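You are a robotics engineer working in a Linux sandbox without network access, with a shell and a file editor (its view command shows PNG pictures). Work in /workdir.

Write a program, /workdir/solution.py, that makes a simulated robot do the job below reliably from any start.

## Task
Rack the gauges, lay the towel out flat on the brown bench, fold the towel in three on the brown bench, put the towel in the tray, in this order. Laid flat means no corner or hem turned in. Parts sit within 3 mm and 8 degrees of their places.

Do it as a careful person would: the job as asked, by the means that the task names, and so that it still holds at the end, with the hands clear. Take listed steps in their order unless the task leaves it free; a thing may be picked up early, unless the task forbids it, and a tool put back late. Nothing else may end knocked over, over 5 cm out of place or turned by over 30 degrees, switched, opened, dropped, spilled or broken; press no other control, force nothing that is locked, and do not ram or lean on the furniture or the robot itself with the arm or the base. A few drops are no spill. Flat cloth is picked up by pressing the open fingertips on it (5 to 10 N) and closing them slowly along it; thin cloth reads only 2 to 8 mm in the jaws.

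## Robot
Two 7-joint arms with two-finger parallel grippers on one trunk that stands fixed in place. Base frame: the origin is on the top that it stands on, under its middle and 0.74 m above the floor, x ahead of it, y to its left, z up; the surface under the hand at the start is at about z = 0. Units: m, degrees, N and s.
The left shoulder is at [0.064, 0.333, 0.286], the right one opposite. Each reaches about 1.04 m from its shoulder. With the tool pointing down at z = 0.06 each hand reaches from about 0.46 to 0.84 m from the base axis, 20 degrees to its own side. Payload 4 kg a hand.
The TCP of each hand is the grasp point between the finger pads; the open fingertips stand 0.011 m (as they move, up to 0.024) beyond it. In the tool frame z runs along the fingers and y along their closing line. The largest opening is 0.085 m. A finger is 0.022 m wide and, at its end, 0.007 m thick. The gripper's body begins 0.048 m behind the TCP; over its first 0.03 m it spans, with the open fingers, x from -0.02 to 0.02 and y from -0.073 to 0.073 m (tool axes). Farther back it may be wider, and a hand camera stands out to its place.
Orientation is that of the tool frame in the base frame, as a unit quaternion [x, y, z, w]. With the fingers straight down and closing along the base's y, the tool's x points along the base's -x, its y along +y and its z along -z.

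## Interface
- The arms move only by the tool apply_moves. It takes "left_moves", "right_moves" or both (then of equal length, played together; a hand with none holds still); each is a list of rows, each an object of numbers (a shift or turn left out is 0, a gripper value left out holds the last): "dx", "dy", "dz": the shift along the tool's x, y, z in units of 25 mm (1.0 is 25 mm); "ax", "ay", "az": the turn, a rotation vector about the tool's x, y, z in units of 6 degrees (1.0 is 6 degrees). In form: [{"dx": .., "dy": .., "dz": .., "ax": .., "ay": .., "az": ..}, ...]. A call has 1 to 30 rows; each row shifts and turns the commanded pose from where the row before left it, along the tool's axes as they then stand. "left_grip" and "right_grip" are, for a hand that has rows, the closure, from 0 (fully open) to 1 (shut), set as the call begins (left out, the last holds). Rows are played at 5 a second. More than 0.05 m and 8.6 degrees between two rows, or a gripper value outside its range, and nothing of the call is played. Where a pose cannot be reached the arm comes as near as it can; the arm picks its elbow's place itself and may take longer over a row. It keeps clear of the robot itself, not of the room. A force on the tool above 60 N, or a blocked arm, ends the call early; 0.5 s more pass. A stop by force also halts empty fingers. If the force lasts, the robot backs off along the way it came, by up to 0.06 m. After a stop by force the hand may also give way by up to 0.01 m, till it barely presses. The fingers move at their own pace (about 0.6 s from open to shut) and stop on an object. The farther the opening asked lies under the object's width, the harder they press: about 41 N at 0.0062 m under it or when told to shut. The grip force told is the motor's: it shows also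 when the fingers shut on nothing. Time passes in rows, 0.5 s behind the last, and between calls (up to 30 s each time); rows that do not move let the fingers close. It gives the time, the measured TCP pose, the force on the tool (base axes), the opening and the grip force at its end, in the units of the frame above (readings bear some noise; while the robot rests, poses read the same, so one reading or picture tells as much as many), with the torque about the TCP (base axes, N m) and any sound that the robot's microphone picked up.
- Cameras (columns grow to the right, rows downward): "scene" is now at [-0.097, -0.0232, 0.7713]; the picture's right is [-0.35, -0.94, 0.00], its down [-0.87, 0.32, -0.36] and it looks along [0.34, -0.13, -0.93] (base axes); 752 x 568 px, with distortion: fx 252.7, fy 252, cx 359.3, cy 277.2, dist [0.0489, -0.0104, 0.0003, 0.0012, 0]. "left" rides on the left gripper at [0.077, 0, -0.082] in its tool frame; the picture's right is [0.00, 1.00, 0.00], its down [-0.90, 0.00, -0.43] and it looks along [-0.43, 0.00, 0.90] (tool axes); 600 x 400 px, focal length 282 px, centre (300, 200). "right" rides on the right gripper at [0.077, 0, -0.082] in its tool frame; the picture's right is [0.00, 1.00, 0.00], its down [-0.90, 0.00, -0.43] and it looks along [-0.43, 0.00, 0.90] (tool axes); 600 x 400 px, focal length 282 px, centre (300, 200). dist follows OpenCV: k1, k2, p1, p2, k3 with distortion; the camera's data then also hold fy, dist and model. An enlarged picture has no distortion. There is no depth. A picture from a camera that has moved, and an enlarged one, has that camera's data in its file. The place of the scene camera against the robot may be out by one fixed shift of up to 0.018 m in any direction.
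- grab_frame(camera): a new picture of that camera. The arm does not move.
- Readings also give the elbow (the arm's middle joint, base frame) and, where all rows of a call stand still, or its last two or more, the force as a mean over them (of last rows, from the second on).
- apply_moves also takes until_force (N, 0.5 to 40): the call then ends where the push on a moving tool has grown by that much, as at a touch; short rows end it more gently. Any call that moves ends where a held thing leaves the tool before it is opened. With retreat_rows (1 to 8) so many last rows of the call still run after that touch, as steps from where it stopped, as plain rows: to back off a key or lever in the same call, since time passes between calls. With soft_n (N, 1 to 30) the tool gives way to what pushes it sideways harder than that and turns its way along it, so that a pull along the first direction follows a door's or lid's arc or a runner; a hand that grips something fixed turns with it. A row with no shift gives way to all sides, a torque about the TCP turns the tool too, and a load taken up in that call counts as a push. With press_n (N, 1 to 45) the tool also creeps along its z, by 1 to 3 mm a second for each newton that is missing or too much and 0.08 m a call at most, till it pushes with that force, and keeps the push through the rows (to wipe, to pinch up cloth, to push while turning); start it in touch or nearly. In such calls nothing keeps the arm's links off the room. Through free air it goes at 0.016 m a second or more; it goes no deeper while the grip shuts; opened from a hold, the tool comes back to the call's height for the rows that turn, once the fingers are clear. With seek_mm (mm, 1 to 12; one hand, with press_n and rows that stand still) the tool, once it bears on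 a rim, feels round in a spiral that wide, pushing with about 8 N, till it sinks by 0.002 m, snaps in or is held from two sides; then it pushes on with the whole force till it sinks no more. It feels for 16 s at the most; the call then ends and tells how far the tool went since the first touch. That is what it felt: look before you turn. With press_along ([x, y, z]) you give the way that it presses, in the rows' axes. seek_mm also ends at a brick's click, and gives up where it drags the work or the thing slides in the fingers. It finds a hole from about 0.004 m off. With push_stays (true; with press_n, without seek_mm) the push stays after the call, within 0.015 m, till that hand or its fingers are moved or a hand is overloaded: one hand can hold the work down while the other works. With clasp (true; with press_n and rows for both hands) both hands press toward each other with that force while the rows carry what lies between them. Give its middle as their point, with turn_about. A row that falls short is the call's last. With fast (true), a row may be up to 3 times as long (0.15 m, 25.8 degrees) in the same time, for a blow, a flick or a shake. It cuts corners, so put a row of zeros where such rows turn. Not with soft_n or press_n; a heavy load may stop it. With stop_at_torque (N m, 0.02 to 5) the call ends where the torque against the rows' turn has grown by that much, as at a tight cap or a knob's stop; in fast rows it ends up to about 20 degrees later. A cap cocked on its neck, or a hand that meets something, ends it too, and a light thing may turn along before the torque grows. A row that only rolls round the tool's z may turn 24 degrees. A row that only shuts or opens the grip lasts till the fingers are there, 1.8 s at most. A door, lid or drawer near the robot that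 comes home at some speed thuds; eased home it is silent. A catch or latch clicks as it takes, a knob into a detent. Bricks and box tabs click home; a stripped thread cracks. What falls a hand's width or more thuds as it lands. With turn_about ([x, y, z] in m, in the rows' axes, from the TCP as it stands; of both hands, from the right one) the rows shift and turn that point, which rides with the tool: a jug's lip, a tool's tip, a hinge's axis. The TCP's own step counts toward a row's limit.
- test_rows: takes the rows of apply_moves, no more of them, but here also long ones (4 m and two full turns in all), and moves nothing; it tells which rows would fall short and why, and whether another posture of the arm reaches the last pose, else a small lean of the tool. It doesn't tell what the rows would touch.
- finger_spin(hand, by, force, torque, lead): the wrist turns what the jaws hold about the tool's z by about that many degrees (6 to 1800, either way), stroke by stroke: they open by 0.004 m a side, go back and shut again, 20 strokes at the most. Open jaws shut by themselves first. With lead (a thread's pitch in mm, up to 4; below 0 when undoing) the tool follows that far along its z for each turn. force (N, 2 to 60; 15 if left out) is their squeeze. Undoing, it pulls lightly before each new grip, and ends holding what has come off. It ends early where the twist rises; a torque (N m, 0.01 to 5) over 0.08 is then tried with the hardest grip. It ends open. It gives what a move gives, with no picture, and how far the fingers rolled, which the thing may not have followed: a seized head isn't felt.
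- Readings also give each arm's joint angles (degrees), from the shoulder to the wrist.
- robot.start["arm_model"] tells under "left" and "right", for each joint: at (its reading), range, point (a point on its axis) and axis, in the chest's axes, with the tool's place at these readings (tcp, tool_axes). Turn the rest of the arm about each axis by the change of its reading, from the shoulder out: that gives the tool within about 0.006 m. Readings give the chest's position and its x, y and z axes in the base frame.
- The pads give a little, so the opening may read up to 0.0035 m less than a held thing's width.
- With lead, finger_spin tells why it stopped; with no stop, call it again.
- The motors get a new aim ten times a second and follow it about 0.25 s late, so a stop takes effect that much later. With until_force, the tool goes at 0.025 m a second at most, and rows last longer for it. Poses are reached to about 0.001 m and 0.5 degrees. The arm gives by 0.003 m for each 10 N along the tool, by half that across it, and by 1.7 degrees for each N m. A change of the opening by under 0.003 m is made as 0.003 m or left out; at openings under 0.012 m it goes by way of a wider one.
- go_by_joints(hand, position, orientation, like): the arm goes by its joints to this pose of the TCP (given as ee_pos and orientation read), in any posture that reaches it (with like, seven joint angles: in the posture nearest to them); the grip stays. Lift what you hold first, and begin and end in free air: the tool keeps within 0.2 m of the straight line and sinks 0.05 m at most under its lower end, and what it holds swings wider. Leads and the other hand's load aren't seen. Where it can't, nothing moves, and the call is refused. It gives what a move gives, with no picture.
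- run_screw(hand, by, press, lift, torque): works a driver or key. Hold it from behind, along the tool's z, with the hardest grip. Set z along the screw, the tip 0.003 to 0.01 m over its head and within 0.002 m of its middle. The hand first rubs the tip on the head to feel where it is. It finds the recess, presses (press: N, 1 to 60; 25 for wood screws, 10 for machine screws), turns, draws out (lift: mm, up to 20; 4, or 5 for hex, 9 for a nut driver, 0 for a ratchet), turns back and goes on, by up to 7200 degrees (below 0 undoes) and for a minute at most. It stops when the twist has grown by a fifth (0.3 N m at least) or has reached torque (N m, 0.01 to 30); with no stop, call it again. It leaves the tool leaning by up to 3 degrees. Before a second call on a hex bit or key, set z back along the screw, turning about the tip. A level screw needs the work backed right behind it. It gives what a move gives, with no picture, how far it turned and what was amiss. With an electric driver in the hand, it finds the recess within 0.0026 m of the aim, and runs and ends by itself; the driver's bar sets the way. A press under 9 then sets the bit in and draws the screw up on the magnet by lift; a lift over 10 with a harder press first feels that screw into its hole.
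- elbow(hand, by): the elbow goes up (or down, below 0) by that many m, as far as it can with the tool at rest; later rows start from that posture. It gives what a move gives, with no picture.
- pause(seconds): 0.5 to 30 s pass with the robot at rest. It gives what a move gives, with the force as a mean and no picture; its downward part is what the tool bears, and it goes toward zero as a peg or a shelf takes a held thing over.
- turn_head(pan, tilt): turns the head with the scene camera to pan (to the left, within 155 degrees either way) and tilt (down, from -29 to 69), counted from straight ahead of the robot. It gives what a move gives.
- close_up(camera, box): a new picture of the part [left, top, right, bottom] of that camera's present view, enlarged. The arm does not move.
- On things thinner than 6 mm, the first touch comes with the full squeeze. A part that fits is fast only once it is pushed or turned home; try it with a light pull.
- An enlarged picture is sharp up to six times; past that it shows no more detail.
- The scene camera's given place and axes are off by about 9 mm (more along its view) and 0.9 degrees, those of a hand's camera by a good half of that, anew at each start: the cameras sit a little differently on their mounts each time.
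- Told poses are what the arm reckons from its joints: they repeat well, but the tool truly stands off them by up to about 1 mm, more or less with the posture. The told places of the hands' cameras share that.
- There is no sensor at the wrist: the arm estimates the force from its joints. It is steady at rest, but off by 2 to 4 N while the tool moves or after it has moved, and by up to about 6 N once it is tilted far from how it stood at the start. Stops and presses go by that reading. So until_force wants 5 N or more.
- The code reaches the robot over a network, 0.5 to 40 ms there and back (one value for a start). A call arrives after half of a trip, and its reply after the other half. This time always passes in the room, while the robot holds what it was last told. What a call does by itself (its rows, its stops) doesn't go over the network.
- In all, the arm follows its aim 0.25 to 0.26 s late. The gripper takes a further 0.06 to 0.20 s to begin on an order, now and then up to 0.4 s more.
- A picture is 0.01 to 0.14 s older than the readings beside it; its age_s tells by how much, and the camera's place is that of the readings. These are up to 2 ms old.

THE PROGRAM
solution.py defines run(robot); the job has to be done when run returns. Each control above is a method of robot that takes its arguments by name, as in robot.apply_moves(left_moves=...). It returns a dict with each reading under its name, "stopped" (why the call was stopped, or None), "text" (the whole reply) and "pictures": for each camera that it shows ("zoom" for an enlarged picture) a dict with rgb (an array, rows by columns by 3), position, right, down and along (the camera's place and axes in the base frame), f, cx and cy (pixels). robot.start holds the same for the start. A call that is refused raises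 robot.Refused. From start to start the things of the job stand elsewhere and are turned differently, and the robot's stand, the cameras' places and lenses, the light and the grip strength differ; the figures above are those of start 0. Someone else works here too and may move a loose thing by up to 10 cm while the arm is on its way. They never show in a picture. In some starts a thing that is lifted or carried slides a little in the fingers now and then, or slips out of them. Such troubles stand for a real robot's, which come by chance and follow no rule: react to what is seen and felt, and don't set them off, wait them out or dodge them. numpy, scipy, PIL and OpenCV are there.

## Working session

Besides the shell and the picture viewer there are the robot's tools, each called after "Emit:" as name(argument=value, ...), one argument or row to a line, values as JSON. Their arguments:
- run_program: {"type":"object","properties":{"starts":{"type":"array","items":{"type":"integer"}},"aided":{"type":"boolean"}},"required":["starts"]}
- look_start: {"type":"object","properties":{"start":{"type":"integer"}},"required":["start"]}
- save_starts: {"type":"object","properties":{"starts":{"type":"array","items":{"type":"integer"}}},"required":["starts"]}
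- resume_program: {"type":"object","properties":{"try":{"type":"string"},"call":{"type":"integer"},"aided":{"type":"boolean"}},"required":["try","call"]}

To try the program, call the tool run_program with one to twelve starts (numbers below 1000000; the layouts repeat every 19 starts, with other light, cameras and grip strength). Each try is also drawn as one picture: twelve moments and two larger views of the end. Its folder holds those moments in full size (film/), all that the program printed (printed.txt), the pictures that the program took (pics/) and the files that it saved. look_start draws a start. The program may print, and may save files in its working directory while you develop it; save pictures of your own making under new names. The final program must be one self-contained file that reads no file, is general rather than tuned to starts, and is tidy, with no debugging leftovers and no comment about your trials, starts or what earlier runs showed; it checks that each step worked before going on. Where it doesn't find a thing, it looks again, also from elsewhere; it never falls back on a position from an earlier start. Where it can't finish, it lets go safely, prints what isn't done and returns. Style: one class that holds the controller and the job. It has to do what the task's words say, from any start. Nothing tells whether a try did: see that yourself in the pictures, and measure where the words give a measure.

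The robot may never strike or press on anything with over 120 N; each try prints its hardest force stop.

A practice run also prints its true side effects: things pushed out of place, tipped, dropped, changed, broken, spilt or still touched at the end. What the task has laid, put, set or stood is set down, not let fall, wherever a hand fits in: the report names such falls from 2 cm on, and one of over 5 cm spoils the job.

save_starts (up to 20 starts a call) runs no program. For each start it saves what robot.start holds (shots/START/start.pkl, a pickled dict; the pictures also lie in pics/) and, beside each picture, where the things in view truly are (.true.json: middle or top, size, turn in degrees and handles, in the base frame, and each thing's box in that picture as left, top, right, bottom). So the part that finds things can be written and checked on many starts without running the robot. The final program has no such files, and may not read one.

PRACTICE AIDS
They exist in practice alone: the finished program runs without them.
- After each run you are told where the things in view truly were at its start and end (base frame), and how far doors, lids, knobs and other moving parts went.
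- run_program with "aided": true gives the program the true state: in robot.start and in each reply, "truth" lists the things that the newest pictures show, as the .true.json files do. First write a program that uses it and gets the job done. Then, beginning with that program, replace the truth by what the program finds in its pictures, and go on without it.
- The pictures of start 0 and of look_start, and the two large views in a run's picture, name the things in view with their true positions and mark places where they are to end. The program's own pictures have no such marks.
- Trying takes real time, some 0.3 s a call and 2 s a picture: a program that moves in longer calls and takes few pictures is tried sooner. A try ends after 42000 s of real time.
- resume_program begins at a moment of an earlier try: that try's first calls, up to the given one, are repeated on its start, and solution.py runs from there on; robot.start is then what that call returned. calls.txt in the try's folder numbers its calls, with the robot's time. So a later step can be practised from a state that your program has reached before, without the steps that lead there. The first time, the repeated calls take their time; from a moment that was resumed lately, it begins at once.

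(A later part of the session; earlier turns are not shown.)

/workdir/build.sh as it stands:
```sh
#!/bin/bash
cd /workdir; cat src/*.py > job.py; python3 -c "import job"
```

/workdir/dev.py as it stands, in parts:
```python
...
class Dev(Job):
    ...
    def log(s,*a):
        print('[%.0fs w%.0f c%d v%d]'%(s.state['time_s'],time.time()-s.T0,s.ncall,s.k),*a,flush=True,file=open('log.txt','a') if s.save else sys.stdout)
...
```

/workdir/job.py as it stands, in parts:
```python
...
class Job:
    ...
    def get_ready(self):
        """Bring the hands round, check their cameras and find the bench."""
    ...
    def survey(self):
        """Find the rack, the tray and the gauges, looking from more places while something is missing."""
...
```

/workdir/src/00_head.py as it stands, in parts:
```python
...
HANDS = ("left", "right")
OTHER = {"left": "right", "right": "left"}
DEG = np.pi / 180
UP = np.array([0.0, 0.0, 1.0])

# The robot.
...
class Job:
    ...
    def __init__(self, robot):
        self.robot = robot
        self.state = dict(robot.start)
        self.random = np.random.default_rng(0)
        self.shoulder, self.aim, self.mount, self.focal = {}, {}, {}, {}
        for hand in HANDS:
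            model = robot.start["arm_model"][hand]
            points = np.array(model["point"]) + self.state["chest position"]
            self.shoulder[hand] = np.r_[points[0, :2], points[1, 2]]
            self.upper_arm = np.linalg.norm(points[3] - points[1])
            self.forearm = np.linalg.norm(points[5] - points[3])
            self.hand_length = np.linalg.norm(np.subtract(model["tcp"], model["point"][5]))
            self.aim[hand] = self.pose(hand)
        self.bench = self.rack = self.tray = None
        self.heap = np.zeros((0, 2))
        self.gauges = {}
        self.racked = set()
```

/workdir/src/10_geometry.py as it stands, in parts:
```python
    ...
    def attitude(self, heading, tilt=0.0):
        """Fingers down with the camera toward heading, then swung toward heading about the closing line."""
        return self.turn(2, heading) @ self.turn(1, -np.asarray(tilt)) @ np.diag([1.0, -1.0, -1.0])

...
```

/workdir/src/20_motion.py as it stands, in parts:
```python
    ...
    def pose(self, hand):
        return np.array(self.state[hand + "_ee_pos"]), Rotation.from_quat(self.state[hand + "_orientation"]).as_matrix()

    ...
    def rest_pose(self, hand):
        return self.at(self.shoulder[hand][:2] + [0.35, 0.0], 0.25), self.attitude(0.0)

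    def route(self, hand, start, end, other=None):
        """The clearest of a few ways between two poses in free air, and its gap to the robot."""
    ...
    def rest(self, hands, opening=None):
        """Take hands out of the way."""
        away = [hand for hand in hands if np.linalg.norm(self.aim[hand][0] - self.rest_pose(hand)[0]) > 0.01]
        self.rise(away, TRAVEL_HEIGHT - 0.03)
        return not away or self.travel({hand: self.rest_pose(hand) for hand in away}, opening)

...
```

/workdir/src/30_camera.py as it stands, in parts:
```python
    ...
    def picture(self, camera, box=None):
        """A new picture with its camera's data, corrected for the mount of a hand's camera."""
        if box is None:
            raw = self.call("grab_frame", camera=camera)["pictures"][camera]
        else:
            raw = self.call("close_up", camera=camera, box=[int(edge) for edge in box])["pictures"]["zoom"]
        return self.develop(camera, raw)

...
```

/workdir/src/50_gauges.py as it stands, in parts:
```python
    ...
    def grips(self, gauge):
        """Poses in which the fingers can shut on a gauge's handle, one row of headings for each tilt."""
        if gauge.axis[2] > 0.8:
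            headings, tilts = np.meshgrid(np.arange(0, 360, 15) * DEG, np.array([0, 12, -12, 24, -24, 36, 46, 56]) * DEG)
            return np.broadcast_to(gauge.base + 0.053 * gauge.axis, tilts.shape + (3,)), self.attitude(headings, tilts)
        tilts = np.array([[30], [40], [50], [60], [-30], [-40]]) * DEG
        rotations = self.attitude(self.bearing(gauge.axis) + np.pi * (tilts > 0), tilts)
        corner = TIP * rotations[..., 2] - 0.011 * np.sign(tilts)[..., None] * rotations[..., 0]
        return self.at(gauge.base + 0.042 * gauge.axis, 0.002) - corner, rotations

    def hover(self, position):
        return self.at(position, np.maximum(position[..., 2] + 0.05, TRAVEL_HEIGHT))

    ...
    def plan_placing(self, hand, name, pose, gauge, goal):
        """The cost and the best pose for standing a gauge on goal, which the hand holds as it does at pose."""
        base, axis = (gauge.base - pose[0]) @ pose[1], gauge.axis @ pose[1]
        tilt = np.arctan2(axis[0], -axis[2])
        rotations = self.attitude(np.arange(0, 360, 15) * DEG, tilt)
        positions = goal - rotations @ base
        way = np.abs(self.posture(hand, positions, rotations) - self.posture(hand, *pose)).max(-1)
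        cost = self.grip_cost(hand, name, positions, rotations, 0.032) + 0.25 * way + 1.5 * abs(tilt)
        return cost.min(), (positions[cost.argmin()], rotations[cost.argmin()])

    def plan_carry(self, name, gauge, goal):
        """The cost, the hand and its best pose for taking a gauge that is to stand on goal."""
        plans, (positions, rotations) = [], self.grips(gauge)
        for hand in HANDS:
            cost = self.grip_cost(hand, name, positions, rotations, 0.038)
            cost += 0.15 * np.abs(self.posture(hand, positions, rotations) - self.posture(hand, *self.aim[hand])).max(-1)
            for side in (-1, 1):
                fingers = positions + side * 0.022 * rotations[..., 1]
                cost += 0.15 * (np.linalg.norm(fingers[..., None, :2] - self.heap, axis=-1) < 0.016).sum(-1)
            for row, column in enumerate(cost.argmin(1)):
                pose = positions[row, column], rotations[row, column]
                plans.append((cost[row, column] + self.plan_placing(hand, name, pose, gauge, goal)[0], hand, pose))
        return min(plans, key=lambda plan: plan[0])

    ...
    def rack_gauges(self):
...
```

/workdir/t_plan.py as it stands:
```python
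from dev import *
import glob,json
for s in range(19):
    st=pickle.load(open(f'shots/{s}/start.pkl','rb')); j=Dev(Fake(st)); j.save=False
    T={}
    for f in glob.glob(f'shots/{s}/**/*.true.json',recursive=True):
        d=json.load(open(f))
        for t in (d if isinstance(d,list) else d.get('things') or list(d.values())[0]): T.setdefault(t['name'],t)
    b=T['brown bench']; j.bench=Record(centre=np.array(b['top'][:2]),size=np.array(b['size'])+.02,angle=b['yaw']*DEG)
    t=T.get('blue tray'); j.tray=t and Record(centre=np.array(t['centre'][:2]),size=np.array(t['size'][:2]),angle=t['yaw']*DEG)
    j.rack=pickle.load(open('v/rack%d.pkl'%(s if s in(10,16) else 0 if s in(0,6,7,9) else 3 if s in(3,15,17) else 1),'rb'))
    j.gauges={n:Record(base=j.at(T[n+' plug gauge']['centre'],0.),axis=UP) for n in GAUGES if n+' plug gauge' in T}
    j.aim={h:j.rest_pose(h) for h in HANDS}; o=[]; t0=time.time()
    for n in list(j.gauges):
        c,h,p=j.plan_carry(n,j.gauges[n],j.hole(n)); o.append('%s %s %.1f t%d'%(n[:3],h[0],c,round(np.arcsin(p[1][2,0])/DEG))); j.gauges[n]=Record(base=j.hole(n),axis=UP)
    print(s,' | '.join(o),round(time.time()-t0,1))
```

View /workdir/v/sheet.png

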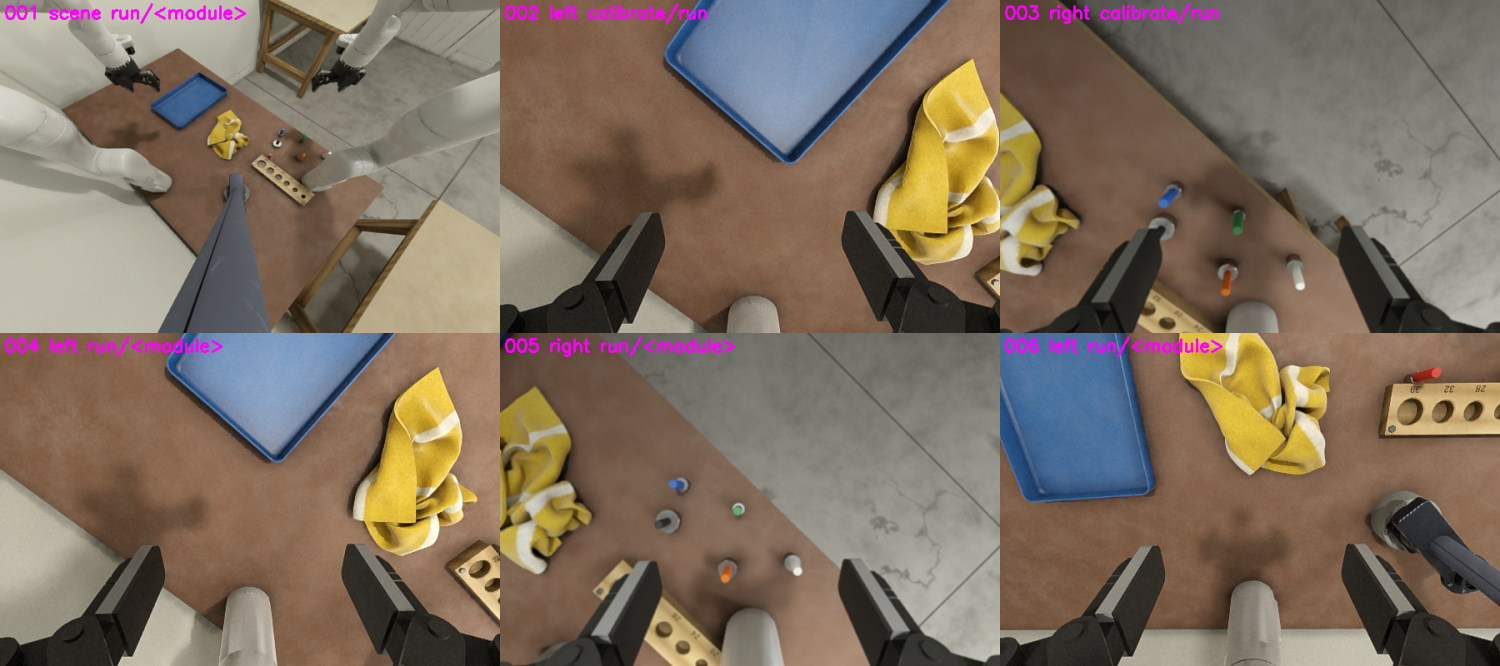

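```bash
cd /workdir && python3 - <<'E'
s=open('src/50_gauges.py').read()
s=s.replace("np.meshgrid(np.arange(0, 360, 15) * DEG, np.array([0, 12, -12, 24, -24, 36, 46, 56]) * DEG)","np.meshgrid(HEADINGS, np.array([0, 12, -12, 24, -24, 34, -34, 44, -42]) * DEG)")
s=s.replace("self.attitude(np.arange(0, 360, 15) * DEG, tilt)","self.attitude(HEADINGS, tilt)")
s=s.replace('''                plans.append((cost[row, column] + self.plan_placing(hand, name, pose, gauge, goal)[0], hand, pose))
''','''                more, end = self.plan_placing(hand, name, pose, gauge, goal)
                if cost[row, column] + more < min([50] + [plan[0] for plan in plans]):
                    gap = self.route(hand, (self.hover(pose[0]), pose[1]), (self.hover(end[0]), end[1]),
                                     self.rest_pose(OTHER[hand]))[1]
                    more += 100 * max(0, 0.015 - gap) + 50 * (gap < 0)
                plans.append((cost[row, column] + more, hand, pose))
''')
open('src/50_gauges.py','w').write(s)
s=open('src/00_head.py').read()
s=s.replace("UP = np.array([0.0, 0.0, 1.0])","UP = np.array([0.0, 0.0, 1.0])\nHEADINGS = np.arange(0, 360, 7.5) * DEG")
s=s.replace("self.racked = set()","self.racked = set()\n        self.held = None")
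open('src/00_head.py','w').write(s)
E
./build.sh; python3 t_plan.py | sed -n '11p;17p'; cat > solution.py <<'E'
import sys; sys.path.insert(0,'/workdir')
from dev import *
import traceback
def run(robot):
    j=Dev(robot)
    try:
        j.get_ready(); j.log('ready',j.mount)
        j.survey(); j.log('survey',j.bench,j.rack,j.tray,{n:(g.base[:2],round(g.score,2)) for n,g in j.gauges.items()})
        j.rack_gauges(); j.rest(HANDS); j.picture('scene'); j.log('done')
    except Exception: j.log(traceback.format_exc()); print('FAILED')
E
```

```text
10 red l 55.3 t-34 | gre l 1.5 t-24 | blu l 0.9 t-24 | whi l 1.2 t-12 | ora l 0.7 t-12 | bla l 0.3 t0 1.7
16 red r 0.3 t0 | gre r 0.4 t0 | blu r 0.3 t0 | whi l 0.3 t0 | ora r 0.7 t12 | bla l 0.3 t0 1.5
```

Emit:
run_program(
  starts=[0,3,10,16],
)

```text
start 0: the program ran to its end; ended at 318 s after 203 calls; force stops 1, the hardest at 76 N; side effects: none; picture: runs/008_start0/film.png
truly, at the start (base frame, m): red plug gauge middle [0.379, -0.543, 0.03], turned -62.0 degrees; green plug gauge middle [0.334, -0.491, 0.03], turned -141.0 degrees; blue plug gauge middle [0.299, -0.358, 0.03], turned 44.0 degrees; white plug gauge middle [0.323, -0.287, 0.03], turned -49.0 degrees; orange plug gauge middle [0.435, -0.533, 0.03], turned 52.0 degrees; black plug gauge middle [0.397, -0.422, 0.03], turned -169.0 degrees; towel middle [0.264, -0.088, 0.023], its own corners [[0.289, -0.18, 0.003], [0.206, -0.097, 0.003], [0.208, -0.097, 0.058], [0.407, 0.0, 0.049]], 27% lying open; brown bench top [0.145, -0.17, 0.0], turned 90.0 degrees; tray top [0.262, 0.112, 0.004], turned 82.0 degrees; blue tray middle [0.262, 0.112, 0.018], turned 82.0 degrees
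truly, at the end (base frame, m): red plug gauge middle [0.236, -0.653, 0.036], turned -100.0 degrees; green plug gauge middle [0.235, -0.61, 0.036], turned 174.0 degrees; blue plug gauge middle [0.234, -0.566, 0.036], turned 44.0 degrees; white plug gauge middle [0.234, -0.521, 0.036], turned -42.0 degrees; orange plug gauge middle [0.234, -0.474, 0.036], turned 89.0 degrees; black plug gauge middle [0.397, -0.422, 0.03], turned -169.0 degrees; towel middle [0.264, -0.088, 0.023], its own corners [[0.289, -0.18, 0.003], [0.206, -0.097, 0.003], [0.208, -0.097, 0.058], [0.407, 0.0, 0.049]], 27% lying open; brown bench top [0.145, -0.17, 0.0], turned 90.0 degrees; tray top [0.262, 0.112, 0.004], turned 82.0 degrees; blue tray middle [0.262, 0.112, 0.018], turned 82.0 degrees
FAILED

start 3: the program ran to its end; ended at 404 s after 276 calls; force stops 0; side effects: none; picture: runs/008_start3/film.png
truly, at the start (base frame, m): red plug gauge middle [0.315, -0.075, 0.03], turned -103.0 degrees; green plug gauge middle [0.367, 0.001, 0.03], turned 33.0 degrees; blue plug gauge middle [0.247, 0.044, 0.03], turned 140.0 degrees; white plug gauge middle [0.307, 0.065, 0.03], turned -152.0 degrees; orange plug gauge middle [0.388, -0.117, 0.03], turned 157.0 degrees; black plug gauge middle [0.4, -0.369, 0.03], turned -117.0 degrees; towel middle [0.286, 0.169, 0.02], its own corners [[0.308, 0.087, 0.009], [0.26, 0.127, 0.003], [0.209, 0.314, 0.003], [0.434, 0.261, 0.004]], 36% lying open; brown bench top [0.145, 0.18, 0.0], turned 90.0 degrees; blue tray middle [0.168, 0.566, 0.018], turned 80.0 degrees
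truly, at the end (base frame, m): red plug gauge middle [0.235, -0.303, 0.036], turned -155.0 degrees; green plug gauge middle [0.235, -0.259, 0.036], turned -26.0 degrees; blue plug gauge middle [0.235, -0.216, 0.036], turned 61.0 degrees; white plug gauge middle [0.235, -0.171, 0.036], turned 158.0 degrees; orange plug gauge middle [0.235, -0.125, 0.036], turned 127.0 degrees; black plug gauge middle [0.235, -0.074, 0.036], turned -117.0 degrees; towel middle [0.282, 0.113, 0.016], its own corners [[0.311, -0.012, 0.007], [0.259, 0.004, 0.003], [0.21, 0.316, 0.003], [0.437, 0.279, 0.005]], 58% lying open; brown bench top [0.145, 0.18, 0.0], turned 90.0 degrees; blue tray middle [0.168, 0.566, 0.018], turned 80.0 degrees

start 10: the program ran to its end; ended at 434 s after 290 calls; force stops 0; side effects: pressed on partition with the arm or base; picture: runs/008_start10/film.png
truly, at the start (base frame, m): red plug gauge middle [0.184, -0.146, 0.03], turned -12.0 degrees; green plug gauge middle [0.285, -0.311, 0.03], turned 142.0 degrees; blue plug gauge middle [0.327, -0.215, 0.03], turned 98.0 degrees; white plug gauge middle [0.192, -0.402, 0.03], turned -92.0 degrees; orange plug gauge middle [0.182, -0.291, 0.03], turned 2.0 degrees; black plug gauge middle [0.266, -0.191, 0.03], turned 58.0 degrees; towel middle [0.307, 0.045, 0.02], its own corners [[0.261, -0.048, 0.003], [0.269, 0.055, 0.003], [0.264, 0.055, 0.056], [0.499, 0.032, 0.005]], 31% lying open; brown bench top [0.265, 0.131, 0.0], turned 45.0 degrees; tray top [0.56, 0.242, 0.004], turned 48.0 degrees; blue tray middle [0.56, 0.242, 0.018], turned 48.0 degrees
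truly, at the end (base frame, m): red plug gauge middle [0.104, -0.259, 0.008], turned 133.0 degrees; green plug gauge middle [0.018, -0.243, 0.036], turned 144.0 degrees; blue plug gauge middle [0.048, -0.213, 0.036], turned 60.0 degrees; white plug gauge middle [0.192, -0.402, 0.03], turned -92.0 degrees; orange plug gauge middle [0.114, -0.148, 0.036], turned -21.0 degrees; black plug gauge middle [0.149, -0.111, 0.036], turned 27.0 degrees; towel middle [0.307, 0.045, 0.02], its own corners [[0.261, -0.048, 0.003], [0.269, 0.055, 0.003], [0.264, 0.055, 0.056], [0.499, 0.032, 0.005]], 31% lying open; brown bench top [0.265, 0.131, 0.0], turned 45.0 degrees; tray top [0.56, 0.242, 0.004], turned 48.0 degrees; blue tray middle [0.56, 0.242, 0.018], turned 48.0 degrees

start 16: the program ran to its end; ended at 612 s after 442 calls; force stops 0; side effects: none; picture: runs/008_start16/film.png
truly, at the start (base frame, m): red plug gauge middle [0.147, 0.111, 0.03], turned 6.0 degrees; green plug gauge middle [0.157, 0.07, 0.03], turned 26.0 degrees; blue plug gauge middle [0.111, 0.167, 0.03], turned -157.0 degrees; white plug gauge middle [0.135, -0.07, 0.03], turned 100.0 degrees; orange plug gauge middle [0.043, 0.185, 0.03], turned -7.0 degrees; black plug gauge middle [0.188, -0.158, 0.03], turned 57.0 degrees; towel middle [0.24, -0.32, 0.02], its own corners [[0.182, -0.248, 0.003], [0.269, -0.302, 0.003], [0.283, -0.29, 0.064], [0.163, -0.456, 0.005]], 29% lying open; brown bench top [0.305, -0.28, 0.0], turned -90.0 degrees; blue tray middle [0.162, -0.574, 0.018], turned -109.0 degrees
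truly, at the end (base frame, m): red plug gauge middle [0.216, 0.203, 0.036], turned -16.0 degrees; green plug gauge middle [0.215, 0.161, 0.036], turned 26.0 degrees; blue plug gauge middle [0.215, 0.116, 0.036], turned -168.0 degrees; white plug gauge middle [0.195, 0.071, 0.029], turned 134.0 degrees; orange plug gauge middle [0.214, 0.025, 0.036], turned -14.0 degrees; black plug gauge middle [0.216, -0.027, 0.036], turned 79.0 degrees; towel middle [0.24, -0.32, 0.02], its own corners [[0.182, -0.248, 0.003], [0.269, -0.302, 0.003], [0.283, -0.29, 0.064], [0.163, -0.456, 0.005]], 29% lying open; brown bench top [0.305, -0.28, 0.0], turned -90.0 degrees; tray top [0.162, -0.574, 0.004], turned -109.0 degrees; blue tray middle [0.162, -0.574, 0.018], turned -109.0 degrees
```

```bash
cd /workdir; cat runs/008_start0/log.txt
```

```text
[17s w50 c6 v3] ready {'left': array([ 0.0026, -0.0056, -0.0045,  0.0045, -0.0011, -0.0042]), 'right': array([ 0.004 ,  0.0055,  0.011 , -0.0007,  0.0022,  0.0065])}
[55s w179 c31 v14] survey namespace(centre=array([ 0.1495, -0.1733]), size=array([1.4028, 0.7451]), angle=1.5772430834978408) namespace(centre=array([ 0.2361, -0.5364]), angle=np.float64(1.577913457423016), size=array([0.294, 0.075]), score=np.float64(0.5315461801865762)) namespace(centre=array([0.2593, 0.1132]), angle=np.float64(3.003955776512975), size=array([0.35, 0.22]), score=np.float64(0.5782842195780808)) {'green': (array([ 0.3321, -0.4923]), np.float64(0.47)), 'blue': (array([ 0.2962, -0.3609]), np.float64(0.46)), 'orange': (array([ 0.434 , -0.5334]), np.float64(0.44)), 'white': (array([ 0.2418, -0.0159]), np.float64(0.26)), 'red': (array([ 0.3781, -0.5443]), np.float64(0.51))}
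[55s w179 c31 v14] take orange right 0.6 [-34.2017  41.2076 100.4148  10.5326  48.0031  33.0819] -12.0
[72s w219 c33 v14] elbow off right 0.057 [-18.9, 33.9, 23.5, 96.6, -21.8, 64.0, -23.2]
[73s w220 c34 v14] elbow off right 0.057 [-19.0, 33.8, 23.4, 96.7, -21.9, 63.8, -23.0]
[73s w226 c36 v16] seen namespace(base=array([ 0.4342, -0.5333,  0.    ]), axis=array([0., 0., 1.]), edges=np.float64(0.7401463953117325), match=np.float32(0.93333334), score=np.float64(0.44014639531173255))
[74s w229 c37 v16] elbow off right 0.058 [-19.9, 37.3, 22.2, 98.7, -23.8, 58.8, -21.0]
[77s w236 c38 v16] elbow off right 0.058 [-21.2, 42.2, 20.2, 100.8, -26.5, 52.0, -18.3]
[78s w242 c39 v16] elbow off right 0.058 [-21.1, 42.2, 20.2, 100.8, -26.5, 52.0, -18.3]
[78s w242 c39 v16] gripped 0.0136 [0.3 0.1 0.7] 41.2
[79s w247 c40 v16] elbow off right 0.056 [-19.1, 33.8, 23.2, 96.6, -21.7, 63.9, -23.3]
[82s w258 c43 v17] hole [0.001  0.0018] 0.6
[82s w258 c43 v17] held [ 0.0027  0.0127 -0.2094] [-0.0003  0.0155 -0.2567] 0.52
[85s w272 c45 v17] down [-0.0004 -0.0001  0.0019] [1.4 0.1 2.1] stopped in row 1 (right hand): the force on the tool changed by as much as was asked; the commanded pose now lies on the row's line, as far along as the tool got
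[87s w279 c48 v18] take red right 0.2 [-33.9619  33.2862 117.677    0.      29.0369  18.5381] 0.0
[89s w288 c52 v20] seen namespace(base=array([ 0.3782, -0.5425,  0.    ]), axis=array([0., 0., 1.]), edges=np.float64(0.6132211592320441), match=np.float32(0.93333334), score=np.float64(0.31322115923204413))
[90s w291 c53 v20] elbow off right 0.041 [-19.7, 27.3, 19.2, 116.0, -13.8, 38.6, -4.6]
[93s w299 c54 v20] elbow off right 0.041 [-22.4, 33.4, 15.8, 118.6, -17.3, 29.9, -1.5]
[94s w302 c55 v20] elbow off right 0.04 [-22.3, 33.5, 15.8, 118.6, -17.3, 29.9, -1.5]
[94s w302 c55 v20] gripped 0.0136 [0.4 0.4 0.4] 41.2
[97s w316 c57 v20] elbow off right 0.064 [-36.9, 23.0, 32.7, 116.3, -17.4, 45.0, -9.8]
[98s w321 c58 v20] elbow off right 0.064 [-36.9, 22.7, 32.8, 116.6, -17.3, 44.8, -9.7]
[98s w323 c59 v21] hole [0.0005 0.0027] 0.5
[98s w323 c59 v21] held [-0.     0.013  0.   ] [-0.0034  0.0181 -0.0493] 0.58
[100s w329 c60 v21] elbow off right 0.068 [-41.2, 29.7, 27.8, 120.7, -24.0, 34.6, -3.9]
[102s w339 c61 v21] elbow off right 0.067 [-43.1, 32.5, 25.4, 121.6, -26.5, 31.0, -1.8]
[102s w339 c61 v21] down [0.0003 0.0005 0.0024] [0.  1.  1.7] stopped in row 1 (right hand): the force on the tool changed by as much as was asked; the commanded pose now lies on the row's line, as far along as the tool got
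[103s w343 c62 v21] elbow off right 0.067 [-43.2, 32.6, 25.4, 121.5, -26.5, 31.1, -1.8]
[104s w345 c63 v21] elbow off right 0.064 [-36.6, 22.6, 33.0, 116.8, -17.4, 44.8, -9.9]
[104s w346 c64 v22] take green right 0.2 [-30.8154  28.6157 129.8799   0.      21.5044  51.6846] 0.0
[106s w352 c65 v22] elbow off right 0.044 [-7.7, 16.9, 29.4, 124.9, -12.8, 40.9, -36.8]
[108s w357 c66 v22] elbow off right 0.044 [-7.5, 16.8, 29.4, 125.0, -12.7, 40.8, -37.0]
[108s w360 c68 v24] seen namespace(base=array([ 0.3332, -0.4906,  0.    ]), axis=array([0., 0., 1.]), edges=np.float64(0.6727283030595712), match=np.float32(0.93333334), score=np.float64(0.3727283030595712))
[109s w361 c69 v24] elbow off right 0.051 [-10.2, 22.0, 26.5, 127.6, -17.6, 33.8, -32.8]
[111s w369 c70 v24] elbow off right 0.048 [-15.6, 29.5, 20.1, 130.1, -24.4, 24.1, -26.8]
[112s w373 c71 v24] elbow off right 0.048 [-15.7, 29.5, 20.0, 130.1, -24.4, 24.0, -26.7]
[112s w373 c71 v24] gripped 0.0136 [ 1.1 -0.4 -0.2] 41.1
[114s w379 c72 v24] elbow off right 0.046 [-6.6, 17.1, 30.1, 124.7, -12.9, 41.4, -37.2]
[115s w387 c73 v24] elbow off right 0.08 [-24.7, 20.8, 43.6, 122.5, -20.6, 44.2, -45.9]
[116s w390 c74 v24] elbow off right 0.08 [-24.5, 20.8, 43.6, 122.6, -20.5, 44.1, -46.0]
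[116s w392 c75 v25] hole [0.0002 0.0024] 0.58
[116s w392 c75 v25] held [0.    0.013 0.   ] [-0.0047  0.0175 -0.0592] 0.61
[118s w399 c76 v25] elbow off right 0.086 [-31.2, 28.4, 36.2, 126.9, -30.5, 33.5, -37.1]
[120s w406 c77 v25] elbow off right 0.085 [-34.1, 31.3, 32.6, 127.9, -34.3, 29.7, -33.8]
[120s w406 c77 v25] down [ 0.0009 -0.0007  0.002 ] [0.2 0.4 1.1] stopped in row 1 (right hand): the force on the tool changed by as much as was asked; the commanded pose now lies on the row's line, as far along as the tool got
[121s w409 c78 v25] elbow off right 0.085 [-34.1, 31.3, 32.6, 127.9, -34.3, 29.7, -33.8]
[122s w411 c79 v25] elbow off right 0.08 [-24.0, 20.5, 44.0, 123.2, -20.7, 43.7, -45.9]
[122s w413 c80 v26] take blue right 0.6 [-15.1748  28.274  134.6078  12.6614  28.149   18.0779] -12.0
[126s w427 c84 v28] seen namespace(base=array([ 0.2985, -0.3585,  0.    ]), axis=array([0., 0., 1.]), edges=np.float64(0.7463231746633384), match=np.float32(0.93333334), score=np.float64(0.44632317466333843))
[131s w439 c87 v28] gripped 0.0139 [0.5 0.2 3.1] 40.8
[133s w452 c89 v28] elbow off right 0.049 [-32.4, 21.8, 26.1, 118.6, -8.3, 53.7, 18.2]
[134s w454 c90 v28] elbow off right 0.048 [-32.5, 21.9, 26.0, 118.6, -8.4, 53.6, 18.3]
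[134s w456 c91 v29] hole [0.0003 0.0023] 0.67
[134s w456 c91 v29] held [ 0.0027  0.0127 -0.2094] [ 0.0033  0.0332 -0.2577] 0.49
[136s w461 c92 v29] elbow off right 0.055 [-35.1, 29.4, 23.2, 122.5, -12.9, 42.6, 21.9]
[138s w467 c93 v29] elbow off right 0.056 [-36.6, 32.4, 21.4, 123.6, -14.9, 38.4, 23.5]
[138s w467 c93 v29] down [-0.0002 -0.0008  0.001 ] [ 2.  -0.9  1. ] stopped in row 1 (right hand): the force on the tool changed by as much as was asked; the commanded pose now lies on the row's line, as far along as the tool got
[139s w469 c94 v29] elbow off right 0.056 [-36.6, 32.4, 21.4, 123.7, -14.9, 38.3, 23.5]
[140s w471 c95 v29] elbow off right 0.047 [-32.5, 21.3, 25.7, 119.1, -8.3, 53.2, 18.0]
[140s w473 c96 v30] take white right 1.7 [ 63.2873  37.1683 110.3465  -5.655   43.9743 -14.7467] -12.0
[142s w479 c97 v30] elbow off right 0.056 [49.0, 29.3, -19.8, 105.2, 14.4, 59.5, 6.7]
[143s w481 c98 v30] elbow off right 0.056 [49.0, 29.4, -19.7, 105.0, 14.4, 59.7, 6.5]
[143s w483 c99 v31] seen None
[176s w610 c125 v43] take white right 0.7 [ -2.7617  28.6072 133.5675  23.271   26.266   35.5698] -12.0
[195s w674 c130 v45] seen namespace(base=array([ 0.3224, -0.2869,  0.    ]), axis=array([0., 0., 1.]), edges=np.float64(0.7367331303081154), match=np.float32(0.35510936), score=np.float64(0.2889610404083686))
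[200s w691 c133 v45] gripped 0.0136 [1.6 1.2 1.6] 40.4
[204s w708 c135 v45] elbow off right 0.047 [-26.4, 18.7, 28.1, 124.1, -10.4, 52.3, 9.0]
[206s w715 c136 v45] elbow off right 0.046 [-26.5, 18.6, 28.2, 124.1, -10.3, 52.4, 9.1]
[206s w717 c137 v46] hole [0.0013 0.0018] 0.56
[206s w717 c137 v46] held [ 0.0027  0.0127 -0.2094] [ 0.0088  0.0254 -0.1393] 0.49
[207s w725 c138 v46] elbow off right 0.056 [-30.0, 27.1, 24.7, 128.2, -16.4, 40.8, 14.7]
[209s w735 c139 v46] elbow off right 0.057 [-31.8, 30.5, 22.6, 129.2, -18.9, 36.4, 16.9]
[209s w735 c139 v46] down [-0.0005  0.0004  0.0014] [1.  1.4 0.5] stopped in row 1 (right hand): the force on the tool changed by as much as was asked; the commanded pose now lies on the row's line, as far along as the tool got
[210s w739 c140 v46] elbow off right 0.057 [-31.8, 30.5, 22.6, 129.2, -18.9, 36.4, 16.9]
[211s w742 c141 v46] elbow off right 0.046 [-26.3, 18.3, 28.1, 124.4, -10.3, 52.0, 8.8]
[240s w853 c168 v59] take black right 57.7 [144.3534  39.5097 123.5054 -91.174   29.549  148.5144] 34.0
[261s w917 c170 v59] !! None ["right hand out of reach, approached as far as the arm can: row 14 (row 14: the arm would meet the robot's body; short by 0.02 m and 5.0 degrees)"]
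[266s w937 c171 v59] take black right 57.2 [144.3534  39.5097 123.5054 -91.174   29.549  148.5144] 34.0
[267s w941 c172 v59] !! stopped in row 1 (right hand): the force on the tool passed its limit at 76 N (the readings are from after the stop); the commanded pose is now the measured one []
[267s w942 c172 v59] take black right 57.2 [144.3534  39.5097 123.5054 -91.174   29.549  148.5144] 34.0
[269s w950 c175 v60] seen None
[271s w958 c176 v60] !! None ["right hand out of reach, approached as far as the arm can: row 3 (row 3: the arm would meet the robot's body; short by 0.062 m and 7.0 degrees)"]
[318s w1153 c203 v72] Traceback (most recent call last):
  File "solution.py", line 9, in run
    j.rack_gauges(); j.rest(HANDS); j.picture('scene'); j.log('done')
    ~~~~~~~~~~~~~^^
  File "/workdir/job.py", line 875, in rack_gauges
    self.require(left, "a gauge isn't in sight")
    ~~~~~~~~~~~~^^^^^^^^^^^^^^^^^^^^^^^^^^^^^^^^
  File "/workdir/job.py", line 885, in require
    raise RuntimeError(reason)
RuntimeError: a gauge isn't in sight
```

```bash
cd /workdir; f(){ grep -v "elbow off\|gripped\|ready" runs/008_start$1/log.txt | sed -e 's/namespace//g; s/np.float..//g; s/array//g; s/stopped in row 1 (.* hand): the force on the tool changed.*/TOUCH/; s/axis=([^)]*), //; s/\(\.[0-9][0-9][0-9]\)[0-9]*/\1/g' | cut -c1-230; }; f 10; echo; sed -n 28,36p runs/008_start0/calls.txt | cut -c1-200
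```

```text
[25s w80 c12 v5] survey (centre=([0.282, 0.147]), size=([1.465, 0.750]), angle=0.785) (centre=([ 0.070, -0.194]), angle=(0.786), size=([0.294, 0.075]), score=(0.862)) (centre=([0.560, 0.238]), angle=(2.419), size=([0.35, 0.22]), s
[25s w81 c12 v5] take green left 1.9 [ -63.922   53.722   75.586  -27.536   35.316 -118.422] -24.0
[41s w121 c17 v7] seen (base=([ 0.284, -0.312,  0.    ]), edges=(0.814), match=(0.933), score=(0.514))
[53s w168 c24 v8] hole [0.001  0.000] 0.58
[53s w168 c24 v8] held [ 0.005  0.011 -0.418] [ 0.003  0.013 -0.455] 0.68
[56s w178 c26 v8] down [ 0.000 -0.      0.015] [ 0.   0.2 -0.9] TOUCH
[64s w209 c27 v8] !! stopped in row 2 (left hand): it sank and bears again, or is held from two sides; the commanded pose is now the measured one []
[64s w209 c27 v8] seek [0.001 0.001 0.002] [0.2 0.2 0.3] time_s: 63.6
left_ee_pos: [0.018, -0.244, 0.059]
left_orientation: [0.812, 0.541, -0.184, 0.119]
left_contact_force: [0.2, 0.2, 0.3]
left_mean force: [0.33, 1.95, 6.24]
left_moment: [-0.12, -0.07, 0.07]
left_width: 0.013
left_grasp_force: 41.1
left_joint angles: [82.9, 42.0, -8.3, 104.7, -25.8, 
[65s w215 c30 v9] take orange left 0.5 [ -77.010   51.225   76.811   -6.384   40.878 -155.085] -12.0
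[69s w230 c34 v11] seen (base=([ 0.181, -0.292 ,  0.    ]), edges=(0.834), match=(0.933), score=(0.534))
[77s w262 c41 v12] hole [0.001 0.001 ] 0.53
[77s w262 c41 v12] held [ 0.002  0.012 -0.209] [ 0.000  0.014 -0.245] 0.55
[81s w276 c43 v12] down [0.000 0.     0.001] [-0.3  1.2  2.3] TOUCH
[83s w285 c46 v13] take blue left 0.5 [ -61.176   48.712   82.672   -9.280   38.432 -144.413] -12.0
[86s w299 c50 v15] seen (base=([ 0.327 , -0.215,  0.    ]), edges=(0.777), match=(0.933), score=(0.477))
[98s w347 c57 v16] hole [0.001 0.001] 0.52
[98s w347 c57 v16] held [ 0.002  0.012 -0.209] [-0.000  0.015  -0.251] 0.66
[102s w362 c59 v16] down [0.000 0.000 0.002 ] [0.8 1.2 0.6] TOUCH
[104s w370 c62 v17] take black left 0.2 [ -68.575   49.111   80.130    0.       50.757 -121.075] 0.0
[108s w384 c66 v19] seen (base=([ 0.265, -0.192 ,  0.    ]), edges=(0.879), match=(0.400), score=(0.417))
[116s w414 c73 v20] hole [0.000 0.000] 0.46
[116s w414 c73 v20] held [0.    0.013 0.   ] [-0.002  0.016 -0.052] 0.64
[119s w427 c75 v20] down [-0.000  0.000  0.015] [ 0.7  1.9 -1.4] TOUCH
[138s w498 c76 v20] seek [-0.001  0.002   0.002] [15.2 -3.1  4.3] time_s: 137.5
left_ee_pos: [0.145, -0.110, 0.059]
left_orientation: [0.985, 0.17, 0.017, 0.015]
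left_contact_force: [15.2, -3.1, 4.3]
left_mean force: [1.45, 2.72, 5.53]
left_moment: [-0.35, -0.3, 0.06]
left_width: 0.013
left_grasp_force: 40.8
left_joint angles: [81.7, 37.0, 2.3, 106.6, 0.9, 34.
[140s w509 c79 v21] take red left 54.9 [-58.306  54.055   81.214 -30.990  67.529 -40.392] -34.0
[142s w520 c83 v23] seen (base=([ 0.182 , -0.146,  0.    ]), edges=(0.762), match=(0.933), score=(0.462))
[152s w552 c88 v23] !! None ['left hand out of reach, approached as far as the arm can: row 18 (row 18: the arm would meet the other arm; short by 0.041 m and 7.0 degrees)']
[152s w552 c89 v23] !! refused go_by_joints it found no way there; nothing moved
[153s w554 c90 v23] !! None ['left hand out of reach, approached as far as the arm can: row 1 (row 1: the arm would meet the other arm; short by 0.041 m and 7.0 degrees)']
[153s w554 c91 v23] !! refused go_by_joints it found no way there; nothing moved
[154s w557 c92 v23] !! None ['left hand out of reach, approached as far as the arm can: row 1 (row 1: the arm would meet the other arm; short by 0.042 m and 7.0 degrees)']
[154s w558 c93 v23] !! refused go_by_joints it found no way there; nothing moved
[154s w558 c93 v23] take red left 55.0 [-58.238  53.947  81.487 -30.994  67.412 -40.255] -34.0
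[157s w570 c97 v25] seen None
[157s w570 c97 v25] take white left 0.9 [ -54.142   35.828  111.487    0.       32.684 -114.142] 0.0
[161s w585 c100 v26] seen None
[173s w624 c107 v28] !! stopped in row 6 (left hand): the arm was blocked (upper arm on something outside); the commanded pose is now the measured one []
[173s w629 c107 v28] take red left 54.9 [-65.454  52.793  84.437 -44.053  53.484 -57.604] -34.0
[183s w662 c112 v30] seen None
[183s w663 c112 v30] take white left 1.2 [ -57.026   32.600  119.535     0.       27.864 -132.026] 0.0
[186s w678 c116 v32] seen None
[195s w708 c123 v34] !! stopped in row 6 (left hand): the arm was blocked (upper arm on something outside); the commanded pose is now the measured one []
[195s w716 c123 v34] take red left 54.9 [-65.451  52.770  84.496 -44.070  53.460 -57.571 ] -34.0
[206s w751 c128 v36] seen None
[206s w751 c128 v36] take white left 1.2 [ -56.958    32.575  119.6       0.       27.824 -131.958 ] 0.0
[210s w768 c132 v38] seen None
[221s w804 c139 v40] !! stopped in row 6 (left hand): the arm was blocked (upper arm on something outside); the commanded pose is now the measured one []
[221s w809 c139 v40] take red left 54.9 [-65.453  52.800  84.418 -44.047  53.493 -57.613] -34.0
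[230s w837 c144 v42] seen None
[230s w837 c144 v42] take white left 1.1 [ -56.925   32.613  119.502    0.       27.883 -109.425] 0.0
[234s w851 c148 v44] seen None
[244s w878 c155 v46] !! stopped in row 6 (left hand): the arm was blocked (upper arm on something outside); the commanded pose is now the measured one []
[244s w884 c155 v46] take red left 54.9 [-65.444  52.803  84.410 -44.041  53.501  -57.612] -34.0
[253s w919 c160 v48] seen None
[253s w920 c160 v48] take white left 1.2 [ -56.875   32.643  119.426    0.       27.930 -131.875] 0.0
[256s w936 c164 v50] seen None
[267s w977 c171 v52] !! stopped in row 5 (left hand): the arm was blocked (upper arm on something outside); the commanded pose is now the measured one []
[267s w982 c171 v52] take red left 54.9 [-65.448  52.804  84.408 -44.042  53.500 -57.615] -34.0
[277s w1025 c176 v54] seen None
[277s w1025 c176 v54] take white left 1.2 [ -57.023   32.590  119.559    0.       27.849 -132.023] 0.0
[280s w1044 c180 v56] seen None
[290s w1087 c187 v58] !! stopped in row 5 (left hand): the arm was blocked (upper arm on something outside); the commanded pose is now the measured one []
[290s w1092 c187 v58] take red left 54.9 [-65.511  52.816  84.378  -44.056  53.483 -57.670] -34.0
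[299s w1122 c192 v60] seen None
[299s w1122 c192 v60] take white left 1.2 [ -56.791   32.652  119.402    0.       27.944 -131.791] 0.0
[303s w1138 c196 v62] seen None
[313s w1169 c203 v64] !! stopped in row 5 (left hand): the arm was blocked (upper arm on something outside); the commanded pose is now the measured one []
[313s w1172 c203 v64] take red left 54.9 [-65.495  52.806  84.404  -44.058  53.48   -57.646] -34.0
[321s w1197 c208 v66] seen None
[321s w1197 c208 v66] take white left 1.2 [ -56.824   32.634  119.448    0.       27.916 -131.824] 0.0
[325s w1214 c212 v68] seen None
[336s w1248 c219 v70] !! stopped in row 5 (left hand): the arm was blocked (upper arm on something outside); the commanded pose is now the measured one []
[336s w1251 c219 v70] take red left 54.9 [-65.438  52.780  84.470 -44.057  53.478  -57.576] -34.0
[345s w1282 c224 v72] seen None
[345s w1282 c224 v72] take white left 1.2 [ -56.895    32.602  119.531    0.       27.866 -131.895 ] 0.0
[348s w1296 c228 v74] seen None
[358s w1334 c235 v76] !! stopped in row 6 (left hand): the arm was blocked (upper arm on something outside); the commanded pose is now the measured one []
[358s w1337 c235 v76] take red left 54.9 [-65.454  52.795  84.431 -44.051  53.487 -57.607] -34.0
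[365s w1364 c240 v78] seen None
[365s w1364 c240 v78] take white left 1.2 [ -56.820   32.660  119.382    0.       27.957  -131.820] 0.0
[369s w1385 c244 v80] seen None
[379s w1424 c251 v82] !! stopped in row 6 (left hand): the arm was blocked (upper arm on something outside); the commanded pose is now the measured one []
[379s w1427 c251 v82] take red left 54.9 [-65.475   52.797  84.427  -44.058   53.479 -57.622] -34.0
[387s w1460 c256 v84] seen None
[387s w1461 c256 v84] take white left 1.1 [ -57.071   32.579  119.59      0.       27.830 -132.071] 0.0
[391s w1478 c260 v86] seen None
[402s w1517 c267 v88] !! stopped in row 6 (left hand): the arm was blocked (upper arm on something outside); the commanded pose is now the measured one []
[402s w1520 c267 v88] take red left 54.9 [-65.447  52.773  84.488 -44.067  53.465 -57.572] -34.0
[409s w1542 c272 v90] seen None
[409s w1542 c272 v90] take white left 1.2 [ -56.947   32.602  119.529    0.       27.867 -131.947] 0.0
[413s w1555 c276 v92] seen None
[424s w1583 c283 v94] !! stopped in row 6 (left hand): the arm was blocked (upper arm on something outside); the commanded pose is now the measured one []
[424s w1586 c283 v94] take red left 54.9 [-65.493  52.828  84.347 -44.04    53.505 -57.675] -34.0
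[431s w1609 c288 v96] seen None
[434s w1619 c290 v97] done

28 53.5 s apply_moves
29 54.9 s apply_moves
30 54.9 s grab_frame
31 55.0 s grab_frame
32 70.5 s apply_moves
33 72.0 s apply_moves
34 72.7 s apply_moves
35 72.8 s grab_frame
36 73.6 s close_up
```

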